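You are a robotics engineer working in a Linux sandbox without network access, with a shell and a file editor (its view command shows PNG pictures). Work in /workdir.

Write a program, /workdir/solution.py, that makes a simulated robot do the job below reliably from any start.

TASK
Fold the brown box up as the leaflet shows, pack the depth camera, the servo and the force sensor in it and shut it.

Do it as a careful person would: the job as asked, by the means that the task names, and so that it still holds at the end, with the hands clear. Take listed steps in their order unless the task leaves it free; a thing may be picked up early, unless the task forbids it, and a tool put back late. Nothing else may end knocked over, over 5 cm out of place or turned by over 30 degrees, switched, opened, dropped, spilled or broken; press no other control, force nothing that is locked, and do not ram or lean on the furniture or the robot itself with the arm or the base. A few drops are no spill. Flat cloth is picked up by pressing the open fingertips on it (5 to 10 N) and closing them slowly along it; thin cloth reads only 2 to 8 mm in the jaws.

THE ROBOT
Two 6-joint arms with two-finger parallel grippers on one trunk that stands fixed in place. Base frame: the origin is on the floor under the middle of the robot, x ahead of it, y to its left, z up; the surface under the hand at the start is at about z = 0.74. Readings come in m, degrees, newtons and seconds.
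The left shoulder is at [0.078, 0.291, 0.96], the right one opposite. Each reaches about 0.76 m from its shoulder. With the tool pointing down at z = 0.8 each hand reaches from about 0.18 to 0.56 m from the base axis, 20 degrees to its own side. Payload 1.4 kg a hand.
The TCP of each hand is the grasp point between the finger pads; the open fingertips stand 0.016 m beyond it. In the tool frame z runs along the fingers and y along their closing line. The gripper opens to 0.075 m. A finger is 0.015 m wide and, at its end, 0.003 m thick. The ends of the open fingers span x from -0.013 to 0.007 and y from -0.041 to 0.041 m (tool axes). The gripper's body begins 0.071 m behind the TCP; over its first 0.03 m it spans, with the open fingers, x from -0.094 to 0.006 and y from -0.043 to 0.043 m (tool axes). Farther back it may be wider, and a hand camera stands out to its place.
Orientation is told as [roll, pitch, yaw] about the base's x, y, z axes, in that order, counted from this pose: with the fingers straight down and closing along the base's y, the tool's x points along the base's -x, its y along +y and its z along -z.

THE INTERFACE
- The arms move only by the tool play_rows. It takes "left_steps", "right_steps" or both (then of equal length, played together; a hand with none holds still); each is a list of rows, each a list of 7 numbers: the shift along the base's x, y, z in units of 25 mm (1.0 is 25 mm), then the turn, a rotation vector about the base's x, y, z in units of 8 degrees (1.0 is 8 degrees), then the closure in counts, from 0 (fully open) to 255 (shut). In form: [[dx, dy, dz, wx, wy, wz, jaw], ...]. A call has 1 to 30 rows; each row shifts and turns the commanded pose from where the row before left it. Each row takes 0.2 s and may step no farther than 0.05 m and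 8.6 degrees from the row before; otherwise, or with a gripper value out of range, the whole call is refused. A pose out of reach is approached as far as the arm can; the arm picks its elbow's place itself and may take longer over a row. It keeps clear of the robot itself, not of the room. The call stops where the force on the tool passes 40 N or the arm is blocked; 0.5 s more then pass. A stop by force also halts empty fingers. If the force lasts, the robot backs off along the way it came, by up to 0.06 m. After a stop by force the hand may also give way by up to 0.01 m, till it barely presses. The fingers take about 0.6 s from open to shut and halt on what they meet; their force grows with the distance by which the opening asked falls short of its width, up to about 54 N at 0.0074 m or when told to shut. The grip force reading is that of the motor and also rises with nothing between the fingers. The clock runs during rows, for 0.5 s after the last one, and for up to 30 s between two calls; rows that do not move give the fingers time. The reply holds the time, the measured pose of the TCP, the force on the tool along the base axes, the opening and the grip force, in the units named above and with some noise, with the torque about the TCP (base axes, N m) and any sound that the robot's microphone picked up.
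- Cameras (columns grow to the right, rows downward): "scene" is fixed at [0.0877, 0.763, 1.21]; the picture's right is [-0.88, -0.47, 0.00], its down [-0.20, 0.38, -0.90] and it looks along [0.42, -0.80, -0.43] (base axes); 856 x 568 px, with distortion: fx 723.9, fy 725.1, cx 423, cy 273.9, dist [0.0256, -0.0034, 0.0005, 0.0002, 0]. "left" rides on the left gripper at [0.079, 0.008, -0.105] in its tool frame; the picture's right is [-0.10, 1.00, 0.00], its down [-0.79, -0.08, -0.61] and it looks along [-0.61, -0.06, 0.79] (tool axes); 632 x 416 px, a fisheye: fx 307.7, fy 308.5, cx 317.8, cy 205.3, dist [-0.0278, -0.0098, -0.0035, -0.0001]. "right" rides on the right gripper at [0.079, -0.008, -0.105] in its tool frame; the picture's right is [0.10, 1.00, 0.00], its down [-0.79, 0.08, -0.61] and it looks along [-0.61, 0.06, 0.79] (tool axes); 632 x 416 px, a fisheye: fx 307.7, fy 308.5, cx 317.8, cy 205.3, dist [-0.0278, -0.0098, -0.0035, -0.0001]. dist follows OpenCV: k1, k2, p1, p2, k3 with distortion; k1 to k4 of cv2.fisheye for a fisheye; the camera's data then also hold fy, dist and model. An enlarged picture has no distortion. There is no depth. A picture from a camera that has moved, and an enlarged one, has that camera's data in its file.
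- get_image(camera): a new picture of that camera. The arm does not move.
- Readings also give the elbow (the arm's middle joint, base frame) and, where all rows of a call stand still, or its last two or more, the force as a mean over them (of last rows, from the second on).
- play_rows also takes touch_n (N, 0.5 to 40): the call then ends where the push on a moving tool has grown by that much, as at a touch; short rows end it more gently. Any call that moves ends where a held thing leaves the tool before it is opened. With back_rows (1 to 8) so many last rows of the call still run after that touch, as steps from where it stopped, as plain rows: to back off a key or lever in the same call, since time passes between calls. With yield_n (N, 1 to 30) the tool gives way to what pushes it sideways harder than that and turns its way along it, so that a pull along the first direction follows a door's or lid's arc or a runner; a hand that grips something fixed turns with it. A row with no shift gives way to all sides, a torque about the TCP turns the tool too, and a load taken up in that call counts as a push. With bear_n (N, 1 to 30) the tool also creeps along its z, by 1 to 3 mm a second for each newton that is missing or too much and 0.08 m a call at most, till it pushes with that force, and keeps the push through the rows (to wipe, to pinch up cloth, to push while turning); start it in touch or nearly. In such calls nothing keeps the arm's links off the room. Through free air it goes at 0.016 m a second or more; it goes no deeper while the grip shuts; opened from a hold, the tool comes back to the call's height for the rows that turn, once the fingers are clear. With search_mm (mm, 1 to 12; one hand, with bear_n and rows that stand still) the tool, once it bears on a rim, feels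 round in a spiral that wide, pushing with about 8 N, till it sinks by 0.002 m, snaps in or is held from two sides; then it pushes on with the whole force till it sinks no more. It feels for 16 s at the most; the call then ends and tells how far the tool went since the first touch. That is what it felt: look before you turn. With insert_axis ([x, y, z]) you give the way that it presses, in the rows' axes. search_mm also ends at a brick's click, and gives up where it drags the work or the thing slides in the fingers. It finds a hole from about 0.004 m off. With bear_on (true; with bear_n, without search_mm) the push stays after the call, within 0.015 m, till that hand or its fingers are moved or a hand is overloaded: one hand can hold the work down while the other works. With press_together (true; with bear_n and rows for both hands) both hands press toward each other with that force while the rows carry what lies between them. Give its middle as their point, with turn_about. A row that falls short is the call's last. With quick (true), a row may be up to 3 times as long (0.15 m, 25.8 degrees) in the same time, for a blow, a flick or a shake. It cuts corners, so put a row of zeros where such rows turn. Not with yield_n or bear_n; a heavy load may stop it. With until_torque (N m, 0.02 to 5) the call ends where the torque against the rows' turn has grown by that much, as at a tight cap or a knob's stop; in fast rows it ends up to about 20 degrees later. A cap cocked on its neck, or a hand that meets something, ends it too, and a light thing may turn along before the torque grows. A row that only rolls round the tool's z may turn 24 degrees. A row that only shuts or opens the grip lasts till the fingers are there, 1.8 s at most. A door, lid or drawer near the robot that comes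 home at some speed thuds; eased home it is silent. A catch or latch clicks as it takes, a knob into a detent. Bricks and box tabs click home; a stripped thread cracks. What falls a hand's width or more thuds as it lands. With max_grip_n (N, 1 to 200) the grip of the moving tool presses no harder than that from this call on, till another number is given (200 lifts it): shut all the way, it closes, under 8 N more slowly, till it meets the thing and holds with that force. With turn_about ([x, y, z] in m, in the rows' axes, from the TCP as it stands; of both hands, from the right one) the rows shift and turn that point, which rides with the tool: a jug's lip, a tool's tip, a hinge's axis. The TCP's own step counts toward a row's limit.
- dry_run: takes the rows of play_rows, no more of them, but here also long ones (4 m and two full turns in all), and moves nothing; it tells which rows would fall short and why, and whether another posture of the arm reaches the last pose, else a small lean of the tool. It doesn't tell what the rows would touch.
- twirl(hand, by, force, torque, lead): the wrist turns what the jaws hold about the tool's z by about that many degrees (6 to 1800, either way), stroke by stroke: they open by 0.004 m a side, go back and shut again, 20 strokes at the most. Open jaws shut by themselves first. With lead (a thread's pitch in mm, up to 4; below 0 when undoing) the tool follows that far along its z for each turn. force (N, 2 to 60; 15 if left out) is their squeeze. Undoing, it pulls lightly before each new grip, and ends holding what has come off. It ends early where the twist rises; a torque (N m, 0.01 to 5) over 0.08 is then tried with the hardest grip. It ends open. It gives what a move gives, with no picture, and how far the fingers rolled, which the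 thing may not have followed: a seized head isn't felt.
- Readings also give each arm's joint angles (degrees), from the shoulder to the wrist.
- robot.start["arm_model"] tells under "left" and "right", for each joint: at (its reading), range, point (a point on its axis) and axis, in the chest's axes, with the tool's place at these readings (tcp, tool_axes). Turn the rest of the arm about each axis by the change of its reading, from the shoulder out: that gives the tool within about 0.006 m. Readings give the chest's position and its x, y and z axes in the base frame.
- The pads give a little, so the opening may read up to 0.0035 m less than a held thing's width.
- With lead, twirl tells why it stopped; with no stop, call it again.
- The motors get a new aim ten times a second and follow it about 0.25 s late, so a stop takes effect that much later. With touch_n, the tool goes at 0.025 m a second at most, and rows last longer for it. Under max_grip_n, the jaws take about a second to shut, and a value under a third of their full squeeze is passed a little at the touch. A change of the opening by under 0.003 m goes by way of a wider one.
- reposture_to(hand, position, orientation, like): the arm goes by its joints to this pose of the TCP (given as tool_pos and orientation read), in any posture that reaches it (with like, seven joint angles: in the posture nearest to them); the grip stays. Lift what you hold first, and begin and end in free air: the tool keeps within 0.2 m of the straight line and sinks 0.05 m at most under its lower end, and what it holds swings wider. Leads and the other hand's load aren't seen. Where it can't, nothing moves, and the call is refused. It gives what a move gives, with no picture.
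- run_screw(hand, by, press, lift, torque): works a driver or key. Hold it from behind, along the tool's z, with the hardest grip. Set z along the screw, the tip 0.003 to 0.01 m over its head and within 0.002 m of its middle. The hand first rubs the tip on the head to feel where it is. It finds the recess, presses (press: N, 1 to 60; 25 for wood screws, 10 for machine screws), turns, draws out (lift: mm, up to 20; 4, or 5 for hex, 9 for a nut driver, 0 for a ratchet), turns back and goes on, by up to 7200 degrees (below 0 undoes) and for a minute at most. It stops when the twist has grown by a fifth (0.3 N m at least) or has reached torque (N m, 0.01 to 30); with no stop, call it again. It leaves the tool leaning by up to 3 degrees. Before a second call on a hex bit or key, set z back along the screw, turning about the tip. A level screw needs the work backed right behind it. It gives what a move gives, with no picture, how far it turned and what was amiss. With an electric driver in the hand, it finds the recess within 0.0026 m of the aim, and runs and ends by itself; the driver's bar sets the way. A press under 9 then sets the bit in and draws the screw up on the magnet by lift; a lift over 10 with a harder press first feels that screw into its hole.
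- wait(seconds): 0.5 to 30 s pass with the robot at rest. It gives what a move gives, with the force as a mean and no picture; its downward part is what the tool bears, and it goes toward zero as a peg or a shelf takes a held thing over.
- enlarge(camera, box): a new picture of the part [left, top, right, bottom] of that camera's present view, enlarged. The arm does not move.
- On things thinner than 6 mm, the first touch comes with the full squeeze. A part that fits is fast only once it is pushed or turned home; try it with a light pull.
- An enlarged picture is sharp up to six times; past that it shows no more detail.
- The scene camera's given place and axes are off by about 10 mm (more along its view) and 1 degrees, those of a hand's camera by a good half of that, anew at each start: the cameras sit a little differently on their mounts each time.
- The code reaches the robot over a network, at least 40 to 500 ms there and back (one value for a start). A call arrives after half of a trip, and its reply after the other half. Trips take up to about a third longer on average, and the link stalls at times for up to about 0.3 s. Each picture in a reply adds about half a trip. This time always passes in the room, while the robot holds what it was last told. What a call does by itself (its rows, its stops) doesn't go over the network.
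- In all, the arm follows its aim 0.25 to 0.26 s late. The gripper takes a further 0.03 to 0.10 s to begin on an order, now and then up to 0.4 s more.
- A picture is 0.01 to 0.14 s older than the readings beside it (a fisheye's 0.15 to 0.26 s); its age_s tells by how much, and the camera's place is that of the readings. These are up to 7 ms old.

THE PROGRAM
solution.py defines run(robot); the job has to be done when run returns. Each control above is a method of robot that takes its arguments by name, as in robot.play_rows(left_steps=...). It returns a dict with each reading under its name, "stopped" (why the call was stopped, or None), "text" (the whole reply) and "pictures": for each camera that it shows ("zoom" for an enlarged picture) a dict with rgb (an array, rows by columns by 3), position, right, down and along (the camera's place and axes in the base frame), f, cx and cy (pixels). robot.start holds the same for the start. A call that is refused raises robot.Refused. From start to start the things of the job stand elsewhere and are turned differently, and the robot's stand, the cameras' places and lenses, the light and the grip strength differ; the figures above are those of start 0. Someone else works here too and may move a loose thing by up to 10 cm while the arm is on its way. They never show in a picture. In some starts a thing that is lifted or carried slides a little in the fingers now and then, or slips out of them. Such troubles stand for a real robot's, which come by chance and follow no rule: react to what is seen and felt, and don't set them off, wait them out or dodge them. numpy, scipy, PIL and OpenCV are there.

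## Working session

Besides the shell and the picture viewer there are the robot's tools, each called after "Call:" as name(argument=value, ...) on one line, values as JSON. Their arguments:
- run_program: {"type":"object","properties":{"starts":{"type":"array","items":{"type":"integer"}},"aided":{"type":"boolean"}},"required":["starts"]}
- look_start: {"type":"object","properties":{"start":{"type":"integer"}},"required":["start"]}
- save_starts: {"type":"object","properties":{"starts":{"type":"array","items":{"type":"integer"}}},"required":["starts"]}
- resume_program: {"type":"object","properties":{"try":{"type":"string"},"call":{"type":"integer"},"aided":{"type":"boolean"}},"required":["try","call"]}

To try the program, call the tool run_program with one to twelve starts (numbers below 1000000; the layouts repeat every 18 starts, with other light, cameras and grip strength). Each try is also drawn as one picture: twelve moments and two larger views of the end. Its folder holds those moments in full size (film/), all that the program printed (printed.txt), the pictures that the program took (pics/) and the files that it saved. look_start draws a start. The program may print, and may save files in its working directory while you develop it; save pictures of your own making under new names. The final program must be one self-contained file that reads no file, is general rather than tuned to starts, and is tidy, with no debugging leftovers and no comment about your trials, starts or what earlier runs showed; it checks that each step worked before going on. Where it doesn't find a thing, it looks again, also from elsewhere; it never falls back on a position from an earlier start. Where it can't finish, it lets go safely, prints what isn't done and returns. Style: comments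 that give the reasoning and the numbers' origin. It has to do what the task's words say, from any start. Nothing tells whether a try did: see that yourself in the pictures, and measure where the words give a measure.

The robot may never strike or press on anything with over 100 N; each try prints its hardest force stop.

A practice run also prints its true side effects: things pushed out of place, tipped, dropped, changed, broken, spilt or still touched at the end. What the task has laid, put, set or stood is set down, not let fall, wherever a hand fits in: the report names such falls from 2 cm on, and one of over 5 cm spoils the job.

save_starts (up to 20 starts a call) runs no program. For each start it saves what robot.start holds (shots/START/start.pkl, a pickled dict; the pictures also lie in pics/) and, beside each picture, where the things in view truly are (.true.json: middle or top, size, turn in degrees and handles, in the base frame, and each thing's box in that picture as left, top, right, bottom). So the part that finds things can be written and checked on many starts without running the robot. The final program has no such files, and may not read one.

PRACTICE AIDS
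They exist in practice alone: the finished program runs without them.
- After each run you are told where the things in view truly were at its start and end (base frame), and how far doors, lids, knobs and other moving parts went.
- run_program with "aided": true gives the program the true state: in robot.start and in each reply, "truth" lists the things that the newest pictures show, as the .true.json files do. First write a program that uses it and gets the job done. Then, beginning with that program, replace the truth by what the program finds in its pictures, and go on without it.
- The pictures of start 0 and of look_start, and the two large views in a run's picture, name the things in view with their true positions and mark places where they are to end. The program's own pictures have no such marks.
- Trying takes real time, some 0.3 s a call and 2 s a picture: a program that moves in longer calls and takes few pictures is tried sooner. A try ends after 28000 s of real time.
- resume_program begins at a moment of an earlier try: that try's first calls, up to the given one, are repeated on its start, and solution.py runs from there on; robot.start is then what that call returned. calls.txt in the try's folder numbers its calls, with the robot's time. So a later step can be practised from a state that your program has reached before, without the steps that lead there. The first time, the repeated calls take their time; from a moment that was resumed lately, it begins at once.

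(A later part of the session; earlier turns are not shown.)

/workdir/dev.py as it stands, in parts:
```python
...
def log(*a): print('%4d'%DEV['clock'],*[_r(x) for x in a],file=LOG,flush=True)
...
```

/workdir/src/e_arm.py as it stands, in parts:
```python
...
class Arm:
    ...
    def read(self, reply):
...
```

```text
truly, at the start (base frame, m): brown box middle [0.519, 0.061, 0.741], turned -154.0 degrees; depth camera middle [0.641, -0.317, 0.75], turned 135.0 degrees; brown box inside top [0.52, 0.059, 0.743], turned -154.0 degrees; servo middle [0.43, 0.274, 0.75], turned -47.0 degrees; force sensor middle [0.315, 0.235, 0.749], turned 98.0 degrees; brown box inner wall middle [0.456, 0.189, 0.741], turned to 0.0 degrees (shut 90.0, open 0.0); brown box wall top middle [0.467, 0.166, 0.741], turned to -0.0 degrees (shut 90.0, open 0.0); brown box right back ear middle [0.457, -0.071, 0.741], turned to 0.0 degrees (shut 90.0, open 0.0); brown box right side middle [0.416, 0.01, 0.741], turned to 0.0 degrees (shut 90.0, open 0.0); brown box front wall middle [0.479, 0.143, 0.741], turned to -0.0 degrees (shut 90.0, open 0.0); brown box right front ear middle [0.375, 0.095, 0.741], turned to -0.0 degrees (shut 90.0, open 0.0); brown box right lid wing middle [0.505, -0.148, 0.741], turned to 0.0 degrees (shut 90.0, open 0.0); brown box left front ear middle [0.58, 0.196, 0.741], turned to -0.0 degrees (shut 90.0, open 0.0); brown box back wall middle [0.559, -0.022, 0.741], turned to -0.0 degrees (shut 90.0, open 0.0); brown box lid middle [0.597, -0.099, 0.741], turned to -0.0 degrees (shut 90.0, open 0.0); brown box left side middle [0.622, 0.111, 0.741], turned to 0.0 degrees (shut 90.0, open 0.0)
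truly, at the end (base frame, m): brown box inside top [0.418, 0.069, 0.743], turned -179.0 degrees; brown box wall top middle [0.417, 0.136, 0.787], turned to 85.7 degrees (shut 90.0, open 0.0); brown box front wall middle [0.417, 0.14, 0.764], turned to 89.4 degrees (shut 90.0, open 0.0); brown box inner wall middle [0.417, 0.133, 0.765], turned to 94.9 degrees (shut 90.0, open 0.0); brown box lid flap middle [0.417, 0.129, 0.765], turned to 83.9 degrees (shut 90.0, open 0.0); brown box right side middle [0.326, 0.069, 0.764], turned to 89.4 degrees (shut 90.0, open 0.0); brown box right lid wing middle [0.331, 0.064, 0.768], turned to 91.1 degrees (shut 90.0, open 0.0); brown box lid middle [0.418, 0.063, 0.785], turned to 94.1 degrees (shut 90.0, open 0.0)
truly, parts that move: brown box inner wall turns from 90 (shut) to 0 (open) degrees: 0 at the start, -0.1 to 110.4 on the way, 94.9 at the end; brown box wall top turns from 90 (shut) to 0 (open) degrees: -0 at the start, -0.4 to 97.6 on the way, 85.7 at the end; brown box right back ear turns from 90 (shut) to 0 (open) degrees: 0 at the start, -4.4 to 148.4 on the way, 89.4 at the end; brown box right side turns from 90 (shut) to 0 (open) degrees: 0 at the start, 0 to 136.8 on the way, 89.4 at the end; brown box front wall turns from 90 (shut) to 0 (open) degrees: -0 at the start, -0.3 to 90.5 on the way, 89.4 at the end; brown box right front ear turns from 90 (shut) to 0 (open) degrees: -0 at the start, -4.5 to 151.1 on the way, 89.6 at the end; brown box right lid wing turns from 90 (shut) to 0 (open) degrees: 0 at the start, 0 to 159.2 on the way, 91.1 at the end; brown box left front ear turns from 90 (shut) to 0 (open) degrees: -0 at the start, -9.1 to 150.9 on the way, 89.6 at the end
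shut the lid: the box is not as it was expected; looking again

start 81: the program ran to its end; ended at 2082 s after 1251 calls; force stops 4, the hardest at 56 N; side effects: none; picture: runs/071_start81/film.png
truly, at the start (base frame, m): brown box middle [0.448, 0.078, 0.741], turned 157.0 degrees; depth camera middle [0.549, -0.3, 0.75], turned 81.0 degrees; brown box inside top [0.448, 0.076, 0.743], turned 157.0 degrees; servo middle [0.317, 0.255, 0.75], turned -45.0 degrees; force sensor middle [0.551, 0.241, 0.749], turned 119.0 degrees; brown box right lid wing middle [0.283, -0.049, 0.741], turned to 0.0 degrees (shut 90.0, open 0.0); brown box right back ear middle [0.308, 0.037, 0.741], turned to 0.0 degrees (shut 90.0, open 0.0); brown box lid middle [0.38, -0.087, 0.741], turned to 0.0 degrees (shut 90.0, open 0.0); brown box lid flap middle [0.348, -0.163, 0.741], turned to 0.0 degrees (shut 90.0, open 0.0); brown box back wall middle [0.413, -0.007, 0.741], turned to -0.0 degrees (shut 90.0, open 0.0); brown box right side middle [0.343, 0.122, 0.741], turned to 0.0 degrees (shut 90.0, open 0.0); brown box right front ear middle [0.379, 0.209, 0.741], turned to -0.0 degrees (shut 90.0, open 0.0); brown box left lid wing middle [0.474, -0.129, 0.741], turned to 0.0 degrees (shut 90.0, open 0.0); brown box left back ear middle [0.518, -0.05, 0.741], turned to 0.0 degrees (shut 90.0, open 0.0); brown box front wall middle [0.484, 0.162, 0.741], turned to -0.0 degrees (shut 90.0, open 0.0); brown box wall top middle [0.494, 0.186, 0.741], turned to -0.0 degrees (shut 90.0, open 0.0)
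truly, at the end (base frame, m): brown box middle [0.418, 0.068, 0.741], turned -175.0 degrees; brown box inside top [0.418, 0.066, 0.743], turned -175.0 degrees; brown box wall top middle [0.413, 0.134, 0.787], turned to 82.4 degrees (shut 90.0, open 0.0); brown box front wall middle [0.413, 0.137, 0.764], turned to 89.4 degrees (shut 90.0, open 0.0); brown box inner wall middle [0.413, 0.13, 0.765], turned to 96.6 degrees (shut 90.0, open 0.0); brown box lid flap middle [0.414, 0.126, 0.768], turned to 86.7 degrees (shut 90.0, open 0.0); brown box right side middle [0.327, 0.061, 0.764], turned to 89.2 degrees (shut 90.0, open 0.0); brown box right lid wing middle [0.333, 0.057, 0.77], turned to 93.4 degrees (shut 90.0, open 0.0); brown box lid middle [0.419, 0.061, 0.786], turned to 92.8 degrees (shut 90.0, open 0.0)
truly, parts that move: brown box right lid wing turns from 90 (shut) to 0 (open) degrees: 0 at the start, 0 to 158.4 on the way, 93.4 at the end; brown box right back ear turns from 90 (shut) to 0 (open) degrees: 0 at the start, -14.4 to 146.7 on the way, 89.3 at the end; brown box lid turns from 90 (shut) to 0 (open) degrees: 0 at the start, -1.7 to 92.8 on the way, 92.8 at the end; brown box lid flap turns from 90 (shut) to 0 (open) degrees: 0 at the start, 0 to 108.9 on the way, 86.7 at the end; brown box back wall turns from 90 (shut) to 0 (open) degrees: -0 at the start, -0.6 to 90.6 on the way, 87.2 at the end; brown box right side turns from 90 (shut) to 0 (open) degrees: 0 at the start, 0 to 141.3 on the way, 89.2 at the end; brown box right front ear turns from 90 (shut) to 0 (open) degrees: -0 at the start, -14.4 to 153.2 on the way, 89.6 at the end; brown box left lid wing turns from 90 (shut) to 0 (open) degrees: 0 at the start, 0 to 156.9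 on the way, 92.4 at the end
shut the lid: the box is not as it was expected; looking again

start 83: the program ran to its end; ended at 2040 s after 1167 calls; force stops 0; side effects: none; picture: runs/071_start83/film.png
truly, at the start (base frame, m): brown box middle [0.453, -0.003, 0.741], turned -24.0 degrees; depth camera middle [0.295, -0.354, 0.75], turned -50.0 degrees; brown box inside top [0.453, -0.002, 0.743], turned -24.0 degrees; servo middle [0.266, 0.202, 0.75], turned 32.0 degrees; force sensor middle [0.45, 0.329, 0.749], turned -95.0 degrees; brown box left front ear middle [0.311, -0.044, 0.741], turned to -0.0 degrees (shut 90.0, open 0.0); brown box left back ear middle [0.385, 0.126, 0.741], turned to 0.0 degrees (shut 90.0, open 0.0); brown box inner wall middle [0.396, -0.135, 0.741], turned to 0.0 degrees (shut 90.0, open 0.0); brown box wall top middle [0.406, -0.111, 0.741], turned to -0.0 degrees (shut 90.0, open 0.0); brown box left side middle [0.348, 0.042, 0.741], turned to 0.0 degrees (shut 90.0, open 0.0); brown box front wall middle [0.416, -0.088, 0.741], turned to -0.0 degrees (shut 90.0, open 0.0); brown box left lid wing middle [0.43, 0.204, 0.741], turned to 0.0 degrees (shut 90.0, open 0.0); brown box back wall middle [0.489, 0.081, 0.741], turned to -0.0 degrees (shut 90.0, open 0.0); brown box right front ear middle [0.52, -0.135, 0.741], turned to -0.0 degrees (shut 90.0, open 0.0); brown box lid middle [0.524, 0.16, 0.741], turned to -0.0 degrees (shut 90.0, open 0.0); brown box right side middle [0.557, -0.049, 0.741], turned to 0.0 degrees (shut 90.0, open 0.0)
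truly, at the end (base frame, m): brown box middle [0.408, -0.073, 0.741], turned -4.0 degrees; brown box wall top middle [0.403, -0.139, 0.787], turned to 86.3 degrees (shut 90.0, open 0.0); brown box front wall middle [0.402, -0.142, 0.764], turned to 89.4 degrees (shut 90.0, open 0.0); brown box inner wall middle [0.403, -0.136, 0.765], turned to 94.3 degrees (shut 90.0, open 0.0); brown box lid flap middle [0.403, -0.131, 0.768], turned to 85.3 degrees (shut 90.0, open 0.0); brown box left side middle [0.316, -0.066, 0.764], turned to 89.1 degrees (shut 90.0, open 0.0); brown box left lid wing middle [0.322, -0.062, 0.77], turned to 93.2 degrees (shut 90.0, open 0.0); brown box lid middle [0.408, -0.066, 0.787], turned to 92.7 degrees (shut 90.0, open 0.0)
truly, parts that move: brown box left front ear turns from 90 (shut) to 0 (open) degrees: -0 at the start, -12.1 to 150.8 on the way, 89.6 at the end; brown box left back ear turns from 90 (shut) to 0 (open) degrees: 0 at the start, -12.1 to 149.5 on the way, 89.4 at the end; brown box inner wall turns from 90 (shut) to 0 (open) degrees: 0 at the start, -0.2 to 110.3 on the way, 94.3 at the end; brown box wall top turns from 90 (shut) to 0 (open) degrees: -0 at the start, -0.6 to 97.2 on the way, 86.3 at the end; brown box left side turns from 90 (shut) to 0 (open) degrees: 0 at the start, 0 to 140.2 on the way, 89.1 at the end; brown box front wall turns from 90 (shut) to 0 (open) degrees: -0 at the start, -0.3 to 90.5 on the way, 89.4 at the end; brown box left lid wing turns from 90 (shut) to 0 (open) degrees: 0 at the start, 0 to 159.6 on the way, 93.2 at the end; brown box back wall turns from 90 (shut) to 0 (open) degrees: -0 at the start, -0.7 to 90.6 on the way, 87.2 at the end

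start 84: the program ran to its end; ended at 2822 s after 1632 calls; force stops 7, the hardest at 106 N; side effects: none; picture: runs/071_start84/film.png
truly, at the start (base frame, m): brown box middle [0.445, -0.088, 0.741], turned 174.0 degrees; depth camera middle [0.4, -0.495, 0.75], turned -95.0 degrees; brown box inside top [0.445, -0.09, 0.743], turned 174.0 degrees; servo middle [0.335, 0.106, 0.75], turned 89.0 degrees; force sensor middle [0.443, 0.105, 0.749], turned -168.0 degrees; brown box right back ear middle [0.322, -0.167, 0.741], turned to 0.0 degrees (shut 90.0, open 0.0); brown box right lid wing middle [0.323, -0.258, 0.741], turned to 0.0 degrees (shut 90.0, open 0.0); brown box back wall middle [0.436, -0.179, 0.741], turned to -0.0 degrees (shut 90.0, open 0.0); brown box lid middle [0.427, -0.266, 0.741], turned to -0.0 degrees (shut 90.0, open 0.0); brown box right side middle [0.331, -0.076, 0.741], turned to 0.0 degrees (shut 90.0, open 0.0); brown box lid flap middle [0.418, -0.347, 0.741], turned to 0.0 degrees (shut 90.0, open 0.0); brown box left lid wing middle [0.53, -0.279, 0.741], turned to 0.0 degrees (shut 90.0, open 0.0); brown box left back ear middle [0.549, -0.191, 0.741], turned to 0.0 degrees (shut 90.0, open 0.0); brown box right front ear middle [0.341, 0.017, 0.741], turned to -0.0 degrees (shut 90.0, open 0.0); brown box front wall middle [0.455, 0.003, 0.741], turned to -0.0 degrees (shut 90.0, open 0.0); brown box left side middle [0.559, -0.1, 0.741], turned to 0.0 degrees (shut 90.0, open 0.0)
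truly, at the end (base frame, m): brown box middle [0.413, 0.143, 0.741], turned -180.0 degrees; depth camera middle [0.418, 0.106, 0.753], turned 6.0 degrees; brown box inside top [0.413, 0.141, 0.743], turned -180.0 degrees; servo middle [0.352, 0.131, 0.753], turned 30.0 degrees; force sensor middle [0.447, 0.148, 0.752], turned 59.0 degrees; brown box lid flap middle [0.414, 0.081, 0.91], turned to -62.2 degrees (shut 90.0, open 0.0); brown box lid middle [0.414, 0.07, 0.837], turned to 58.7 degrees (shut 90.0, open 0.0); brown box right lid wing middle [0.327, 0.086, 0.834], turned to 89.6 degrees (shut 90.0, open 0.0); brown box wall top middle [0.413, 0.209, 0.786], turned to 92.2 degrees (shut 90.0, open 0.0); brown box left lid wing middle [0.504, 0.087, 0.834], turned to 77.9 degrees (shut 90.0, open 0.0); brown box inner wall middle [0.413, 0.205, 0.764], turned to 86.9 degrees (shut 90.0, open 0.0); brown box front wall middle [0.413, 0.213, 0.764], turned to 89.4 degrees (shut 90.0, open 0.0); brown box right side middle [0.323, 0.143, 0.764], turned to 91.6 degrees (shut 90.0, open 0.0); brown box left side middle [0.505, 0.144, 0.764], turned to 89.5 degrees (shut 90.0, open 0.0); brown box right back ear middle [0.348, 0.077, 0.763], turned to 89.0 degrees (shut 90.0, open 0.0); brown box back wall middle [0.414, 0.06, 0.759], turned to 52.5 degrees (shut 90.0, open 0.0)
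truly, parts that move: brown box right back ear turns from 90 (shut) to 0 (open) degrees: 0 at the start, -6.3 to 150.3 on the way, 89 at the end; brown box right lid wing turns from 90 (shut) to 0 (open) degrees: 0 at the start, 0 to 151.9 on the way, 89.6 at the end; brown box back wall turns from 90 (shut) to 0 (open) degrees: -0 at the start, -10.6 to 90.6 on the way, 52.5 at the end; brown box lid turns from 90 (shut) to 0 (open) degrees: -0 at the start, -8 to 96.2 on the way, 58.7 at the end; brown box right side turns from 90 (shut) to 0 (open) degrees: 0 at the start, 0 to 138.2 on the way, 91.6 at the end; brown box lid flap turns from 90 (shut) to 0 (open) degrees: 0 at the start, -106.6 to 102 on the way, -62.2 at the end; brown box left lid wing turns from 90 (shut) to 0 (open) degrees: 0 at the start, 0 to 146.5 on the way, 77.9 at the end; brown box left back ear turns from 90 (shut) to 0 (open) degrees: 0 at the start, -9.1 to 149.8 on the way, 87.3 at the end
fold a side up: the left arm was held up on its way; looking again
fold a wing in: the box is not as it was expected; looking again
shut the lid: the box is not as it was expected; looking again
shut the lid: the box is not as it was expected; looking again
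shut the lid: the wings did not go in; looking again
shut the lid: the wings did not go in; looking again

start 85: the program ran to its end; ended at 2306 s after 1143 calls; force stops 3, the hardest at 40 N; side effects: none; picture: runs/071_start85/film.png
truly, at the start (base frame, m): brown box middle [0.408, -0.126, 0.741], turned 169.0 degrees; depth camera middle [0.255, -0.418, 0.75], turned 14.0 degrees; brown box inside top [0.407, -0.127, 0.743], turned 169.0 degrees; servo middle [0.341, 0.161, 0.75], turned 70.0 degrees; force sensor middle [0.22, 0.08, 0.749], turned -134.0 degrees; brown box right front ear middle [0.314, -0.011, 0.741], turned to -0.0 degrees (shut 90.0, open 0.0); brown box lid middle [0.373, -0.3, 0.741], turned to -0.0 degrees (shut 90.0, open 0.0); brown box right lid wing middle [0.271, -0.283, 0.741], turned to 0.0 degrees (shut 90.0, open 0.0); brown box back wall middle [0.39, -0.216, 0.741], turned to -0.0 degrees (shut 90.0, open 0.0); brown box lid flap middle [0.357, -0.381, 0.741], turned to 0.0 degrees (shut 90.0, open 0.0); brown box right side middle [0.296, -0.103, 0.741], turned to 0.0 degrees (shut 90.0, open 0.0); brown box right back ear middle [0.278, -0.193, 0.741], turned to 0.0 degrees (shut 90.0, open 0.0); brown box left lid wing middle [0.474, -0.323, 0.741], turned to 0.0 degrees (shut 90.0, open 0.0); brown box inner wall middle [0.435, 0.015, 0.741], turned to 0.0 degrees (shut 90.0, open 0.0); brown box wall top middle [0.43, -0.01, 0.741], turned to -0.0 degrees (shut 90.0, open 0.0); brown box front wall middle [0.425, -0.035, 0.741], turned to -0.0 degrees (shut 90.0, open 0.0)
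truly, at the end (base frame, m): brown box middle [0.398, 0.09, 0.741], turned -174.0 degrees; brown box inside top [0.398, 0.088, 0.743], turned -174.0 degrees; brown box wall top middle [0.391, 0.155, 0.787], turned to 82.9 degrees (shut 90.0, open 0.0); brown box front wall middle [0.391, 0.159, 0.764], turned to 89.4 degrees (shut 90.0, open 0.0); brown box inner wall middle [0.391, 0.152, 0.765], turned to 96.1 degrees (shut 90.0, open 0.0); brown box lid flap middle [0.392, 0.147, 0.767], turned to 86.2 degrees (shut 90.0, open 0.0); brown box right side middle [0.307, 0.08, 0.764], turned to 89.2 degrees (shut 90.0, open 0.0); brown box right lid wing middle [0.311, 0.076, 0.769], turned to 87.7 degrees (shut 90.0, open 0.0); brown box lid middle [0.399, 0.083, 0.786], turned to 93.3 degrees (shut 90.0, open 0.0)
truly, parts that move: brown box right front ear turns from 90 (shut) to 0 (open) degrees: -0 at the start, -10.9 to 153 on the way, 89.6 at the end; brown box lid turns from 90 (shut) to 0 (open) degrees: -0 at the start, -0.2 to 93.3 on the way, 93.3 at the end; brown box right lid wing turns from 90 (shut) to 0 (open) degrees: 0 at the start, 0 to 148.3 on the way, 87.7 at the end; brown box back wall turns from 90 (shut) to 0 (open) degrees: -0 at the start, -0.6 to 90.6 on the way, 87.2 at the end; brown box lid flap turns from 90 (shut) to 0 (open) degrees: 0 at the start, 0 to 94.8 on the way, 86.2 at the end; brown box right side turns from 90 (shut) to 0 (open) degrees: 0 at the start, 0 to 139.6 on the way, 89.2 at the end; brown box right back ear turns from 90 (shut) to 0 (open) degrees: 0 at the start, -10.8 to 148.4 on the way, 89.3 at the end; brown box left lid wing turns from 90 (shut) to 0 (open) degrees: 0 at the start, 0 to 161.9 on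 the way, 95.2 at the end

start 88: the program ran to its end; ended at 2505 s after 1221 calls; force stops 0; side effects: none; picture: runs/071_start88/film.png
truly, at the start (base frame, m): brown box middle [0.427, -0.07, 0.741], turned -154.0 degrees; depth camera middle [0.444, -0.382, 0.75], turned 73.0 degrees; brown box inside top [0.427, -0.071, 0.743], turned -154.0 degrees; servo middle [0.357, 0.274, 0.75], turned 71.0 degrees; force sensor middle [0.479, 0.184, 0.749], turned -102.0 degrees; brown box right back ear middle [0.364, -0.201, 0.741], turned to 0.0 degrees (shut 90.0, open 0.0); brown box right side middle [0.324, -0.119, 0.741], turned to 0.0 degrees (shut 90.0, open 0.0); brown box right lid wing middle [0.412, -0.278, 0.741], turned to 0.0 degrees (shut 90.0, open 0.0); brown box back wall middle [0.466, -0.152, 0.741], turned to -0.0 degrees (shut 90.0, open 0.0); brown box inner wall middle [0.365, 0.059, 0.741], turned to 0.0 degrees (shut 90.0, open 0.0); brown box wall top middle [0.376, 0.037, 0.741], turned to -0.0 degrees (shut 90.0, open 0.0); brown box right front ear middle [0.283, -0.034, 0.741], turned to -0.0 degrees (shut 90.0, open 0.0); brown box lid middle [0.504, -0.23, 0.741], turned to -0.0 degrees (shut 90.0, open 0.0); brown box front wall middle [0.387, 0.013, 0.741], turned to -0.0 degrees (shut 90.0, open 0.0); brown box left front ear middle [0.488, 0.065, 0.741], turned to -0.0 degrees (shut 90.0, open 0.0); brown box lid flap middle [0.54, -0.304, 0.741], turned to 0.0 degrees (shut 90.0, open 0.0)
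truly, at the end (base frame, m): brown box middle [0.408, 0.075, 0.741], turned -167.0 degrees; brown box inside top [0.408, 0.074, 0.743], turned -167.0 degrees; brown box wall top middle [0.394, 0.14, 0.787], turned to 81.3 degrees (shut 90.0, open 0.0); brown box front wall middle [0.393, 0.143, 0.764], turned to 89.4 degrees (shut 90.0, open 0.0); brown box inner wall middle [0.394, 0.136, 0.765], turned to 97.7 degrees (shut 90.0, open 0.0); brown box lid flap middle [0.395, 0.132, 0.768], turned to 86.7 degrees (shut 90.0, open 0.0); brown box right side middle [0.318, 0.056, 0.764], turned to 89.2 degrees (shut 90.0, open 0.0); brown box right lid wing middle [0.324, 0.052, 0.77], turned to 91.0 degrees (shut 90.0, open 0.0); brown box lid middle [0.409, 0.069, 0.786], turned to 92.9 degrees (shut 90.0, open 0.0)
truly, parts that move: brown box right back ear turns from 90 (shut) to 0 (open) degrees: 0 at the start, -8 to 150.5 on the way, 89.4 at the end; brown box right side turns from 90 (shut) to 0 (open) degrees: 0 at the start, 0 to 138.5 on the way, 89.2 at the end; brown box right lid wing turns from 90 (shut) to 0 (open) degrees: 0 at the start, 0 to 154.2 on the way, 91 at the end; brown box back wall turns from 90 (shut) to 0 (open) degrees: -0 at the start, -0.6 to 90.6 on the way, 87.2 at the end; brown box inner wall turns from 90 (shut) to 0 (open) degrees: 0 at the start, 0 to 109.7 on the way, 97.7 at the end; brown box wall top turns from 90 (shut) to 0 (open) degrees: -0 at the start, -0.3 to 97.3 on the way, 81.3 at the end; brown box right front ear turns from 90 (shut) to 0 (open) degrees: -0 at the start, -8 to 152.7 on the way, 89.6 at the end; brown box lid turns from 90 (shut) to 0 (open) degrees: -0 at the start, -0.2 to 92.9 on the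 way, 92.9 at the end
```

```bash
cd /workdir; cat > sh1 <<'E'
#!/bin/bash
# sh1 RUN_startN lines: the tuck phase
awk '/SHUT/{c++} c==1' runs/$1/log.txt | awk '/shut . .* g 7[01]/{d++} d>=1' | grep -v "travel\|tour\|thing\|ease_off" | sed 's/ g [.0-9]* [0-9]*//g; s/   \. //; s/shut //; s/ [0-9/,]\{30,\}//' | tail -n +4 | head -$2 | cut -c1-150
E
chmod +x sh1; for s in 73 74 84; do echo == $s; ./sh1 071_start$s 24; done
```

```text
== 73
2031 l [-1 -106 91] [1 0 -4] 
2032   look 149 L 138/165 [432 80 -176] [-18 -3 0]  li=60/60
2034 l [-1 -82 86] [-6 2 0] 
2036 settle l [-1 -85 84] [-5 1 -0] 
2039 l [-2 -78 84] [-7 3 -0] 
2043 l [3 -55 56] [-1 1 3] r [-3 41 56] [-5 -4 1] ba=85 li=69 fl=98
2045 settle l [2 -55 54] [-1 2 2] fl=96
2047 settle l [2 -56 53] [1 2 1] 
2051 r [-3 37 49] [-6 -10 17] ba=90 li=64
2053 l [-1 -84 52] [0 1 -4] r [-3 37 41] [-5 -7 8] li=72 fl=60
2058 press_lid l [-6 -66 81] [-5 3 1] li=75 fl=66
2061 settle l [-4 -58 82] [-6 3 0] 
2063 settle l [-2 -56 83] [-1 1 0] 
2065 bear l [3 -59 53] [0 2 9] li=86 fl=29
2066 bear l [3 -59 51] [-2 2 10] fl=20
2067 bear l [3 -59 50] [-2 2 13] fl=11
2076 r [-4 43 48] [-0 1 -4] 
2079 l [3 -112 88] [7 -0 -0] ba=85 li=75 fl=32
2081   look 150 L 151/163 [434 83 -176] [-17 -3 -0]  li=73/74 fl=88/32!
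2084 l [3 -77 54] [-6 2 1] fl=60
2086 settle l [3 -77 53] [-6 3 1] 
2088 settle l [2 -77 52] [3 0 1] 
2090 settle l [1 -76 51] [-2 2 -2] 
2092 l [0 -73 54] [-6 5 1] fl=61
== 74
2136 l [-0 -105 87] [1 -1 -4] 
2137   look 144 L 112/121 [423 75 -180] [-1 -5 0]  li=65/64
2140 l [-0 -86 78] [-6 1 1] 
2142 settle l [-2 -91 80] [-6 2 0] 
2145 settle l [-1 -92 80] [2 -1 0] 
2147 l [0 -87 82] [-5 2 1] 
2152 l [3 -60 55] [-3 5 2] r [-2 42 51] [1 -2 1] ba=85 li=73 fl=89
2154 settle l [2 -58 53] [-1 3 1] fl=93
2157 settle l [2 -57 53] [-0 3 3] 
2159 settle l [2 -57 53] [-7 4 0] 
2163 r [-1 38 45] [0 -10 18] ba=90 li=69 fl=99
2165 l [-3 -75 56] [6 -1 -1] r [-2 36 40] [0 -6 12] li=73 fl=95
2170 press_lid l [-6 -68 80] [-4 7 -2] 
2173 settle l [-1 -59 84] [-2 2 -0] 
2176 settle l [-1 -51 85] [-5 2 0] 
2178 settle l [-1 -53 83] [-4 2 1] 
2180 bear l [6 -53 68] [4 2 38] to=92 in=88 ba=85 li=79 fl=88
2181 bear l [4 -52 72] [4 3 26] to=95 in=85
2190 r [-4 43 47] [5 2 -3] 
2195 l [2 -109 89] [3 -1 0] 
2196   look 145 L 117/126 [423 80 -180] [-2 -6 -0]  to=83/95! in=96/85! li=77/79 fl=86/88
2200 l [1 -74 52] [-6 2 1] 
2203 settle l [0 -76 52] [-2 1 1] 
2205 l [-0 -70 51] [-6 3 -0] 
== 84
2169 l [-1 -106 89] [1 -0 -2] 
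2171   look 169 L 135/141 [412 75 182] [-0 -1 -1]  li=62/61
2173 l [-1 -83 79] [-5 2 1] 
2175 settle l [-1 -87 79] [-4 2 0] 
2177 l [-0 -79 80] [-6 3 1] 
2180 l [0 -56 55] [-1 2 3] r [1 48 49] [-6 -4 2] ba=86 li=70 fl=98
2182 settle l [0 -55 54] [0 2 3] 
2184 settle l [0 -55 53] [-1 2 3] 
2188 r [0 41 41] [-1 -4 11] ba=90 li=70
2190 l [-0 -79 54] [5 -1 -2] r [0 40 38] [-4 -6 11] li=73 fl=95
2195 press_lid l [-3 -62 83] [-5 2 -0] 
2197 settle l [-3 -58 83] [-5 2 -0] 
2199 settle l [-1 -58 83] [6 -2 3] 
2202 TEXT stopped in row 3 (left hand): the force on the tool passed its limit at 45 N (the readings are from after the stop); the commanded pose is n
2202   resync left play [7.2 0.2 34.4] 1.6
2202 bear l [-0 -55 77] [-1 1 17] to=93 in=86 ba=86 li=79 fl=88
2203 bear l [3 -56 72] [4 2 29] 
2212 r [-0 47 57] [-1 0 -3] 
2215 l [11 -110 82] [4 -0 -1] 
2216   look 170 L 145/153 [413 74 182] [2 -2 -0]  to=83/95! in=96/84! li=78/79 fl=85/88!
2219 l [9 -76 44] [-4 2 0] 
2221 settle l [3 -76 49] [-3 1 0] 
2223 settle l [3 -78 50] [4 -2 -1] 
2225 settle l [1 -79 51] [4 -2 -1] 
```

```bash
cd /workdir; for s in 76 77 78 80 81 83 85 88 75; do echo == $s $(grep -c "press_lid" runs/071_start$s/log.txt); ./sh1 071_start$s 24 | grep -B4 -A0 -m1 press_lid | cut -c6-;  ./sh1 071_start$s 24 | grep -m1 bear| cut -c6-; done
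```

```text
== 76 1
settle l [2 -56 53] [-6 2 2] 
settle l [1 -56 52] [-5 2 -1] 
r [2 40 34] [-4 -5 5] li=82 fl=94
l [-4 -78 56] [-0 -0 -1] r [2 40 31] [0 -1 4] li=87 fl=91
press_lid l [-7 -53 83] [-5 2 -0] 
bear l [3 -60 50] [-0 0 4] li=91 fl=88
== 77 4
settle l [2 -55 51] [3 -1 -1] ba=85 li=73
settle l [2 -56 52] [4 -0 0] 
r [2 39 43] [-0 -7 15] ba=90 li=70
l [-4 -80 56] [3 -0 -3] r [1 37 39] [-3 -8 13] li=73
press_lid l [-5 -65 83] [-4 4 0] 
bear l [1 -54 76] [-0 1 16] to=94 in=85 ba=86 li=79 fl=88
== 78 1
l [-0 -83 74] [-5 2 0] 
l [1 -57 54] [-0 3 2] r [-1 43 51] [3 -0 1] li=67 fl=100
r [-1 40 35] [-6 -6 7] li=81 fl=98
l [-0 -76 56] [4 -2 -3] r [-1 40 31] [-3 -3 4] li=88 fl=91
press_lid l [-2 -55 83] [-5 3 0] 
bear l [3 -59 49] [-1 1 4] li=92 fl=87
== 80 2
== 81 1
== 83 2
r [1 -87 84] [-6 -2 -0] 
r [-0 -58 52] [1 -3 2] l [-1 43 51] [-4 4 2] ba=85 li=74 fl=90
l [-3 41 44] [-3 11 19] 
r [1 -82 52] [-1 -2 -4] l [-3 41 39] [1 6 12] li=80 fl=47
press_lid r [1 -92 83] [-5 -14 -2] li=77 fl=21
bear r [-1 -57 51] [-1 -1 6] li=89 fl=3
== 85 3
l [2 -61 52] [-0 3 2] r [2 45 49] [-5 -3 3] ba=85 li=74 fl=87
settle l [2 -57 52] [0 3 2] fl=91
r [3 41 43] [-2 -12 19] ba=88 li=71
l [1 -84 53] [4 1 -4] r [3 41 36] [-3 -8 13] ba=86 li=80 fl=43
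press_lid l [-4 -50 83] [-5 2 0] ba=88 li=86 fl=44
bear l [3 -57 51] [-0 1 10] li=91 fl=10
== 88 1
l [-0 -81 73] [-3 2 1] 
l [2 -57 52] [0 3 3] r [2 46 50] [0 -1 1] ba=86 li=71 fl=98
r [1 41 35] [-6 -6 5] li=82
l [-0 -76 56] [4 -2 -2] r [2 41 32] [-2 -2 4] li=87 fl=91
press_lid l [-3 -52 84] [-4 2 0] 
bear l [3 -58 49] [0 1 3] li=92 fl=88
== 75 5
```

```bash
cd /workdir; for s in 77 81 84 74; do echo == $s; grep -B1 -A2 "limit at \(4[4-9]\|[5-9][0-9]\|1[0-9][0-9]\) N" runs/071_start$s/log.txt | sed 's/the force on the tool passed its //; s/(the readings.*//; s/   \. //' | cut -c1-140; done; for s in 73 75; do echo == $s; grep -n "click" runs/071_start$s/log.txt | cut -c1-80;  awk '/STAGE wings/{c++} c' runs/071_start$s/log.txt | grep -v look | grep -B2 -m1 "fr=[0-7]\|fr=8[0-5]" | cut -c1-140; done
```

```text
== 77
 610 bite l [-78 -46 -11] [-0 10 33] g 3.9 23 s-=120
 611 TEXT stopped in row 2 (left hand): limit at 57 N 
 611   resync left play [47.8 -11.3 53.8] 9
 611 bite l [-89 -44 1] [-6 4 19] g 4.5 25 
== 81
 502 bite l [-83 -47 -8] [-6 12 35] g 7.2 25 s-=122
 503 TEXT stopped in row 2 (left hand): limit at 56 N 
 503   resync left play [50.2 -14.5 60] 10.2
 503 bite l [-93 -43 4] [2 -0 8] g 8.1 26 
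== 84
 274 bite l [105 3 14] [0 -2 22] g 32.9 24 s+=65
 280 TEXT stopped in row 3 (left hand): limit at 58 N 
 280   resync left play [38.8 0.7 -71.6] 37.8
 280 leave l [98 9 18] [5 -2 3] g 44.5 0 s+=35
--
 316 bite l [86 -48 -1] [-10 -0 21] g 3.3 25 s+=123
 319 TEXT stopped in row 4 (left hand): limit at 106 N 
 319   resync left play [110.5 -81.4 43.4] 32.4
 319 bite l [-47 61 -2] [8 3 10] g 5.8 22 s+=115
 323 bite l [-27 57 18] [-4 0 6] g 4 31 ba=-9 s+=92
 331 TEXT stopped in row 12 (left hand): limit at 47 N 
 331   resync left play [182.2 -77.5 -72.3] 30.8
 331 leave l [-34 62 3] [1 3 16] g 2.2 30 
--
2199 settle l [-1 -58 83] [6 -2 3] g 15.5 0 
2202 TEXT stopped in row 3 (left hand): limit at 45 N 
2202   resync left play [7.2 0.2 34.4] 1.6
2202 bear l [-0 -55 77] [-1 1 17] g 15.8 0 to=93 in=86 ba=86 li=79 fl=88
== 74
2281 settle l [-1 -55 84] [-6 3 0] g 16.3 0 
2285 TEXT stopped in row 4 (left hand): limit at 44 N 
2285   resync left play [-3.8 2.2 26.7] 1.2
2285 bear l [1 -56 80] [-4 1 4] g 16.4 0 
== 73
551:1103 TEXT None [heard: click, click]
== 75
498:1031 TEXT None [heard: click, click]
2215    . shut r [12 75 40] [-1 -1 6] g 71.7 1 to=72 in=107 fl=-108
2217    . shut l [-1 -83 52] [-0 -2 -9] g 10.5 31 r [11 71 39] [-0 1 5] g 71.8 1 to=70 in=109
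2222    . press_lid l [-3 -61 84] [-4 4 0] g 16.2 0 fr=52 to=53 in=64 ba=85 li=77 fl=-86
```

```bash
cd /workdir; for s in 80 81 75; do echo == $s; awk '/SHUT/{c++} c==1' runs/071_start$s/log.txt | grep "look" | head -3 | sed 's/ [0-9/,]\{30,\}//' | cut -c1-150; done; python3 rv.py 071_start73:150 071_start76:$(grep "look" runs/071_start76/log.txt | tail -2 | head -1 | awk '{print $3}') 071_start80:$(awk '/SHUT/{c++} c==1' runs/071_start80/log.txt | grep -m1 FAIL | awk '{print $3}')
```

```text
== 80
2172   look 165 L 110/237 FAIL [418 79 -179] [2 -1 0]  ba=43/34! be+=94/88!
2172   look 165 L 114/228 FAIL [418 79 -179] [2 -1 0]  ba=43/34! fl=52/40? be+=90/88 w+=99/92? be-=89/90 w-=109/91?
2172 TROUBLE shut Trouble('the box is not as it was expected') [begin look]
== 81
1890   look 157 L 128/234 FAIL [415 72 185] [-3 5 0]  ba=43/36! be-=99/90!
1890   look 157 L 124/219 FAIL [415 72 185] [-3 5 0]  ba=43/36! fl=87/51? be+=87/87 w+=100/93? be-=92/90 w-=106/92?
1890 TROUBLE shut Trouble('the box is not as it was expected') [begin look]
== 75
1849   look 139 L 105/193 FAIL [404 48 -174] [-11 -4 0]  ba=44/38!
1849   look 139 L 146/223 FAIL [404 49 -174] [-11 -3 -0]  ba=44/38! fl=36/40? be+=88/88 w+=93/88? be-=91/91 w-=105/93?
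1849 TROUBLE shut Trouble('the box is not as it was expected') [begin look]
071_start73:150 True [-17.  -3.  -0.] ['flap=88/32']
071_start76:147 True [-11.  -3.  -0.] ['lid=90/93', 'flap=57/86']
071_start80:165 False [ 2. -1.  0.] ['back=43/34', 'flap=52/40?', "('wing', 1)=99/92?", "('wing', -1)=109/91?"]
```

```bash
cd /workdir; cat > t21.py <<'E'
import glob,re,sys
for f in sorted(glob.glob(f'runs/{sys.argv[1]}/log.txt')):
    for b in re.split(r'\n(?= *\d+ [A-Z_]{4,} ?(?<!TEXT ))',open(f).read()):
        L=b.split('\n')
        if 'BITE' not in L[0]: continue
        R=[re.search(r'bite (.) \[(.*?)\] \[(.*?)\] g (\S+) (\S+)(.*)',l) for l in L if '. bite' in l]
        if not R or min(float(r[4]) for r in R)>12: continue
        use=[l for l in L if 'use bite' in l][0].split('bite')[1].split(']')[0]
        print(f[5:17],L[0].replace('BITE','')[:16],use,'|',' '.join('%.0f:%s'%(float(r[4]),r[3].split()[2]) for r in R[1:]),'max',max(map(int,re.findall(r'(?:s|w)[+-]=(\d+)(?![/\d])',b)),default=0),'rest',re.findall(r'(?:s|w)[+-]=\d+/(\d+)',b)[-1:],re.findall(r'limit at (\d+)',b))
E
python3 t21.py '07[01]*' | tr -d "'" | cut -c1-190; sed -n '/^ 29[0-9] BITE/,/^ 323/p' runs/071_start84/log.txt | grep -v "settle\|travel" | cut -c1-110
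```

```text
070_start54/  236  [side 1] 1  left [-1 0 0 32 | 17:24 2:23 2:24 2:20 2:23 2:22 3:20 3:19 2:18 max 118 rest [70] []
070_start54/  495  [side -1]   left [-1 0 -45 50 | 37:22 37:23 37:23 37:24 36:21 35:18 32:19 29:21 2:14 max 137 rest [77] []
070_start54/ 1222  [wing 1] 1  right [1 10 -18 38 | 33:18 30:27 29:24 28:23 28:22 27:22 25:21 3:13 3:21 3:20 max 124 rest [74] []
070_start54/ 1514  [wing -1]   right [-1 10 18 50 | 31:24 31:26 31:24 30:23 30:26 30:22 29:20 26:19 2:13 max 138 rest [78] []
070_start55/  365  [side -1]   left [1 10 -45 50 | 38:21 38:22 38:24 37:24 37:24 36:22 34:20 30:21 10:20 max 135 rest [79] []
070_start55/ 1371  [wing -1]   right [-1 10 18 50 | 31:24 31:22 31:24 30:24 30:22 29:19 27:19 24:20 7:15 max 137 rest [78] []
070_start56/  257  [side 1] 1  left [-1 0 0 32 | 15:22 3:22 3:23 2:22 2:22 2:22 2:19 2:19 2:19 max 120 rest [71] []
070_start56/  445  [side -1]   left [-1 0 -45 50 | 38:21 38:23 37:22 37:22 36:20 35:18 31:20 19:11 2:11 max 117 rest [79] []
070_start56/ 1131  [wing 1] 1  right [1 10 0 38 | 31:23 15:22 3:24 2:24 2:22 3:23 3:22 4:22 4:20 3:19 max 121 rest [73] []
070_start57/  257  [side 1] 1  left [-1 10 45 50 | 39:21 14:21 2:23 2:24 3:24 4:21 4:21 4:21 8:22 7:21 max 127 rest [76] []
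070_start57/  464  [side -1]   left [1 0 -45 50 | 38:23 38:22 37:20 37:21 37:21 33:20 25:20 3:9 2:10 max 136 rest [79] []
070_start61/  211  [side 1] 1  left [-1 0 45 38 | 38:21 3:22 2:25 3:22 2:22 2:22 3:20 4:21 4:20 3:20 max 122 rest [73] []
070_start61/  358  [side -1]   left [-1 0 -45 50 | 40:20 38:20 38:22 37:22 37:24 37:23 36:18 35:20 32:18 3:15 max 137 rest [78] []
070_start61/ 1129  [wing 1] 1  right [1 10 -18 38 | 15:18 2:17 2:21 2:24 2:24 2:21 3:21 4:20 3:19 max 122 rest [73] []
070_start61/ 1379  [wing -1]   right [-1 20 18 50 | 31:22 31:24 30:25 30:24 30:22 29:19 26:20 24:19 2:14 max 140 rest [79] []
070_start62/  525  [side -1]   left [-1 0 -45 50 | 36:21 36:24 35:23 35:23 34:23 13:14 3:20 7:25 5:26 max 132 rest [78] []
070_start62/ 1515  [wing 1] 1  right [-1 0 -18 32 | 29:26 29:24 29:22 28:21 28:24 27:22 27:20 25:21 6:19 max 111 rest [68] []
070_start62/ 1948  [wing -1]   right [-1 10 0 50 | 31:22 31:26 31:25 30:26 30:26 30:27 30:26 28:21 10:17 max 136 rest [81] []
070_start64/ 1086  [wing 1] 1  right [-1 -10 -18 44 | 32:25 32:21 31:20 31:22 31:22 31:20 26:19 20:18 2:13 max 132 rest [76] []
070_start64/ 1594  [wing -1]   right [-1 0 18 50 | 33:22 29:23 29:25 29:25 28:25 27:22 24:19 9:13 3:16 2:14 max 137 rest [80] []
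070_start65/  206  [side 1] 1  right [-1 10 45 50 | 39:21 38:24 38:25 37:22 37:22 37:19 36:20 33:17 8:16 max 134 rest [79] []
070_start65/  442  [side -1]   right [1 0 -45 32 | 23:22 2:21 2:24 2:24 2:23 2:21 2:20 3:20 2:19 max 118 rest [70] []
070_start65/ 1219  [wing -1]   left [-1 0 18 38 | 20:22 2:22 2:24 2:21 2:23 3:20 3:21 4:19 3:20 max 122 rest [74] []
070_start65/ 1560  [wing 1] 1  left [1 0 -18 50 | 32:22 30:24 30:25 29:26 29:28 29:25 28:22 27:20 2:13 max 136 rest [78] []
070_start66/  362  [side 1] 1  left [-1 0 0 38 | 11:18 2:20 2:21 3:21 3:22 3:20 3:20 3:23 3:21 max 123 rest [] []
070_start68/  241  [side 1] 1  left [-1 0 45 38 | 20:19 2:21 2:23 2:23 3:23 3:19 3:21 3:20 3:19 max 123 rest [74] []
070_start68/  489  [side -1]   left [1 10 -45 50 | 38:21 38:22 38:24 37:25 37:27 37:26 36:21 35:21 2:15 max 137 rest [80] []
070_start68/ 1501  [wing -1]   right [-1 10 0 50 | 32:24 31:22 31:22 31:23 30:20 30:18 28:18 26:20 2:13 max 138 rest [78] []
070_start69/  284  [side 1] 1  left [-1 0 0 32 | 22:19 3:20 2:22 2:22 2:21 3:21 3:22 3:21 2:20 max 119 rest [70] []
070_start69/  473  [side -1]   left [-1 0 -45 50 | 37:18 37:22 37:22 37:20 33:20 26:22 3:10 2:26 3:25 max 134 rest [78] []
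070_start69/ 1821  [wing -1]   right [-1 20 18 50 | 27:24 26:24 26:25 25:25 25:26 14:26 3:25 6:27 6:24 max 130 rest [76] []
070_start71/ 1223  [wing 1] 1  right [1 10 -18 32 | 31:25 30:22 30:20 30:22 29:19 29:21 28:21 26:21 2:21 max 118 rest [68] []
070_start71/ 1671  [wing -1]   right [-1 20 18 50 | 26:20 22:23 16:25 3:22 2:27 max 119 rest [38] []
071_start73/  345  [side 1] 1  left [-1 0 45 38 | 22:22 2:22 2:22 2:23 2:22 3:21 3:20 3:22 3:19 max 122 rest [72] []
071_start73/  493  [side -1]   left [-1 0 -45 50 | 37:23 37:24 37:25 36:25 36:24 35:25 36:26 35:26 3:16 max 135 rest [78] []
071_start73/ 1220  [wing 1] 1  right [1 10 -18 38 | 15:18 3:21 3:23 3:24 2:22 3:21 3:20 4:21 3:20 max 122 rest [74] []
071_start74/  485  [side -1]   left [-1 0 -45 50 | 38:22 38:22 38:23 37:22 37:25 36:21 35:20 31:18 4:14 max 136 rest [78] []
071_start75/  257  [side 1] 1  left [-1 20 0 50 | 39:25 39:22 38:24 38:20 35:20 29:21 15:20 2:10 2:10 max 133 rest [77] []
071_start75/  412  [side -1]   left [1 10 -45 50 | 38:22 37:22 37:24 37:24 36:24 36:23 34:21 30:21 3:14 max 136 rest [77] []
071_start75/ 1447  [wing -1]   right [-1 10 0 50 | 30:22 30:24 30:23 30:23 28:20 26:21 6:10 3:16 3:16 max 136 rest [79] []
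071_start76/  231  [side 1] 1  left [-1 0 45 38 | 39:19 17:21 3:22 3:26 2:23 3:22 3:22 3:22 4:22 3:22 max 121 rest [72] []
071_start76/  450  [side -1]   left [1 10 -45 50 | 36:22 35:24 35:25 34:24 33:24 34:22 31:23 10:16 3:17 max 125 rest [77] []
071_start76/ 1399  [wing -1]   right [-1 20 0 50 | 30:20 30:24 31:24 30:24 30:25 30:26 29:27 29:25 3:16 max 137 rest [78] []
071_start77/  318  [side 1] 1  left [-1 0 45 38 | 14:22 2:24 2:22 2:23 2:20 3:19 3:20 4:20 3:20 max 122 rest [73] []
071_start77/  585  [side -1]   left [-1 0 -45 50 | 9:21 3:22 3:26 3:28 max 110 rest [81] []
071_start77/ 1353  [wing 1] 1  right [1 0 0 32 | 30:19 6:20 2:25 2:23 3:24 3:24 2:22 3:19 4:20 3:19 max 117 rest [70] []
071_start77/ 1773  [wing -1]   right [-1 10 18 50 | 31:22 31:24 30:25 30:25 30:26 30:24 29:24 28:24 3:14 max 135 rest [77] []
071_start78/  930  [wing 1] 1  right [-1 0 0 32 | 20:21 2:24 2:25 2:24 2:22 2:22 3:20 3:20 3:20 max 118 rest [70] []
071_start78/ 1289  [wing -1]   right [-1 10 18 50 | 35:22 31:22 31:21 31:23 30:21 30:22 29:18 24:20 19:21 3:12 max 140 rest [79] []
071_start80/ 1395  [wing 1] 1  right [-1 0 -18 32 | 33:19 20:22 3:23 3:24 3:22 2:23 3:20 3:22 3:20 2:20 max 116 rest [70] []
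071_start81/  233  [side 1] 1  left [-1 0 45 32 | 23:21 2:20 2:23 2:22 3:22 3:23 2:21 3:21 2:21 max 117 rest [70] []
071_start81/  477  [side -1]   left [-1 0 -45 50 | 28:23 2:25 3:25 3:28 4:34 max 114 rest [] []
071_start81/ 1473  [wing -1]   right [-1 10 18 50 | 30:22 30:25 30:26 30:26 30:26 29:32 29:30 28:26 3:19 max 135 rest [78] []
071_start83/  270  [side 1] 1  right [-1 10 45 50 | 37:25 36:25 36:25 36:23 35:21 35:18 32:19 28:19 9:13 max 130 rest [77] []
071_start83/  501  [side -1]   right [1 0 -45 32 | 31:22 10:20 2:24 2:24 2:24 2:22 3:21 3:21 2:21 max 119 rest [70] []
071_start83/ 1454  [wing 1] 1  left [1 0 -18 50 | 30:21 29:24 29:26 29:25 28:25 28:24 27:25 26:24 5:20 max 130 rest [75] []
071_start84/  288  [side 1] 1  left [-1 0 45 44 | 39:21 22:24 2:22 2:23 2:22 3:21 3:20 3:21 max 123 rest [] []
071_start84/ 1353  [wing 1] 1  right [-1 0 -18 32 | 34:20 30:26 29:24 5:17 3:20 3:25 2:22 3:20 3:20 3:20 max 117 rest [70] []
071_start84/ 1733  [wing -1]   right [-1 10 18 50 | 34:22 34:24 33:21 32:18 29:14 24:16 16:18 3:10 3:11 max 138 rest [79] []
071_start85/  512  [side -1]   left [1 10 -45 50 | 37:23 37:24 37:24 36:24 35:23 34:18 30:22 20:12 2:9 max 114 rest [78] []
071_start88/  360  [side 1] 1  left [-1 0 45 38 | 39:27 37:21 36:20 36:19 36:21 34:20 31:21 6:11 3:11 max 119 rest [73] []
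071_start88/ 1493  [wing 1] 1  right [-1 0 -18 32 | 30:24 29:24 29:20 29:22 28:23 27:22 27:21 26:21 2:16 max 117 rest [68] []
071_start88/ 1833  [wing -1]   right [-1 30 0 50 | 31:21 31:25 30:24 30:24 30:24 29:25 29:21 28:24 6:14 max 134 rest [78] []
```

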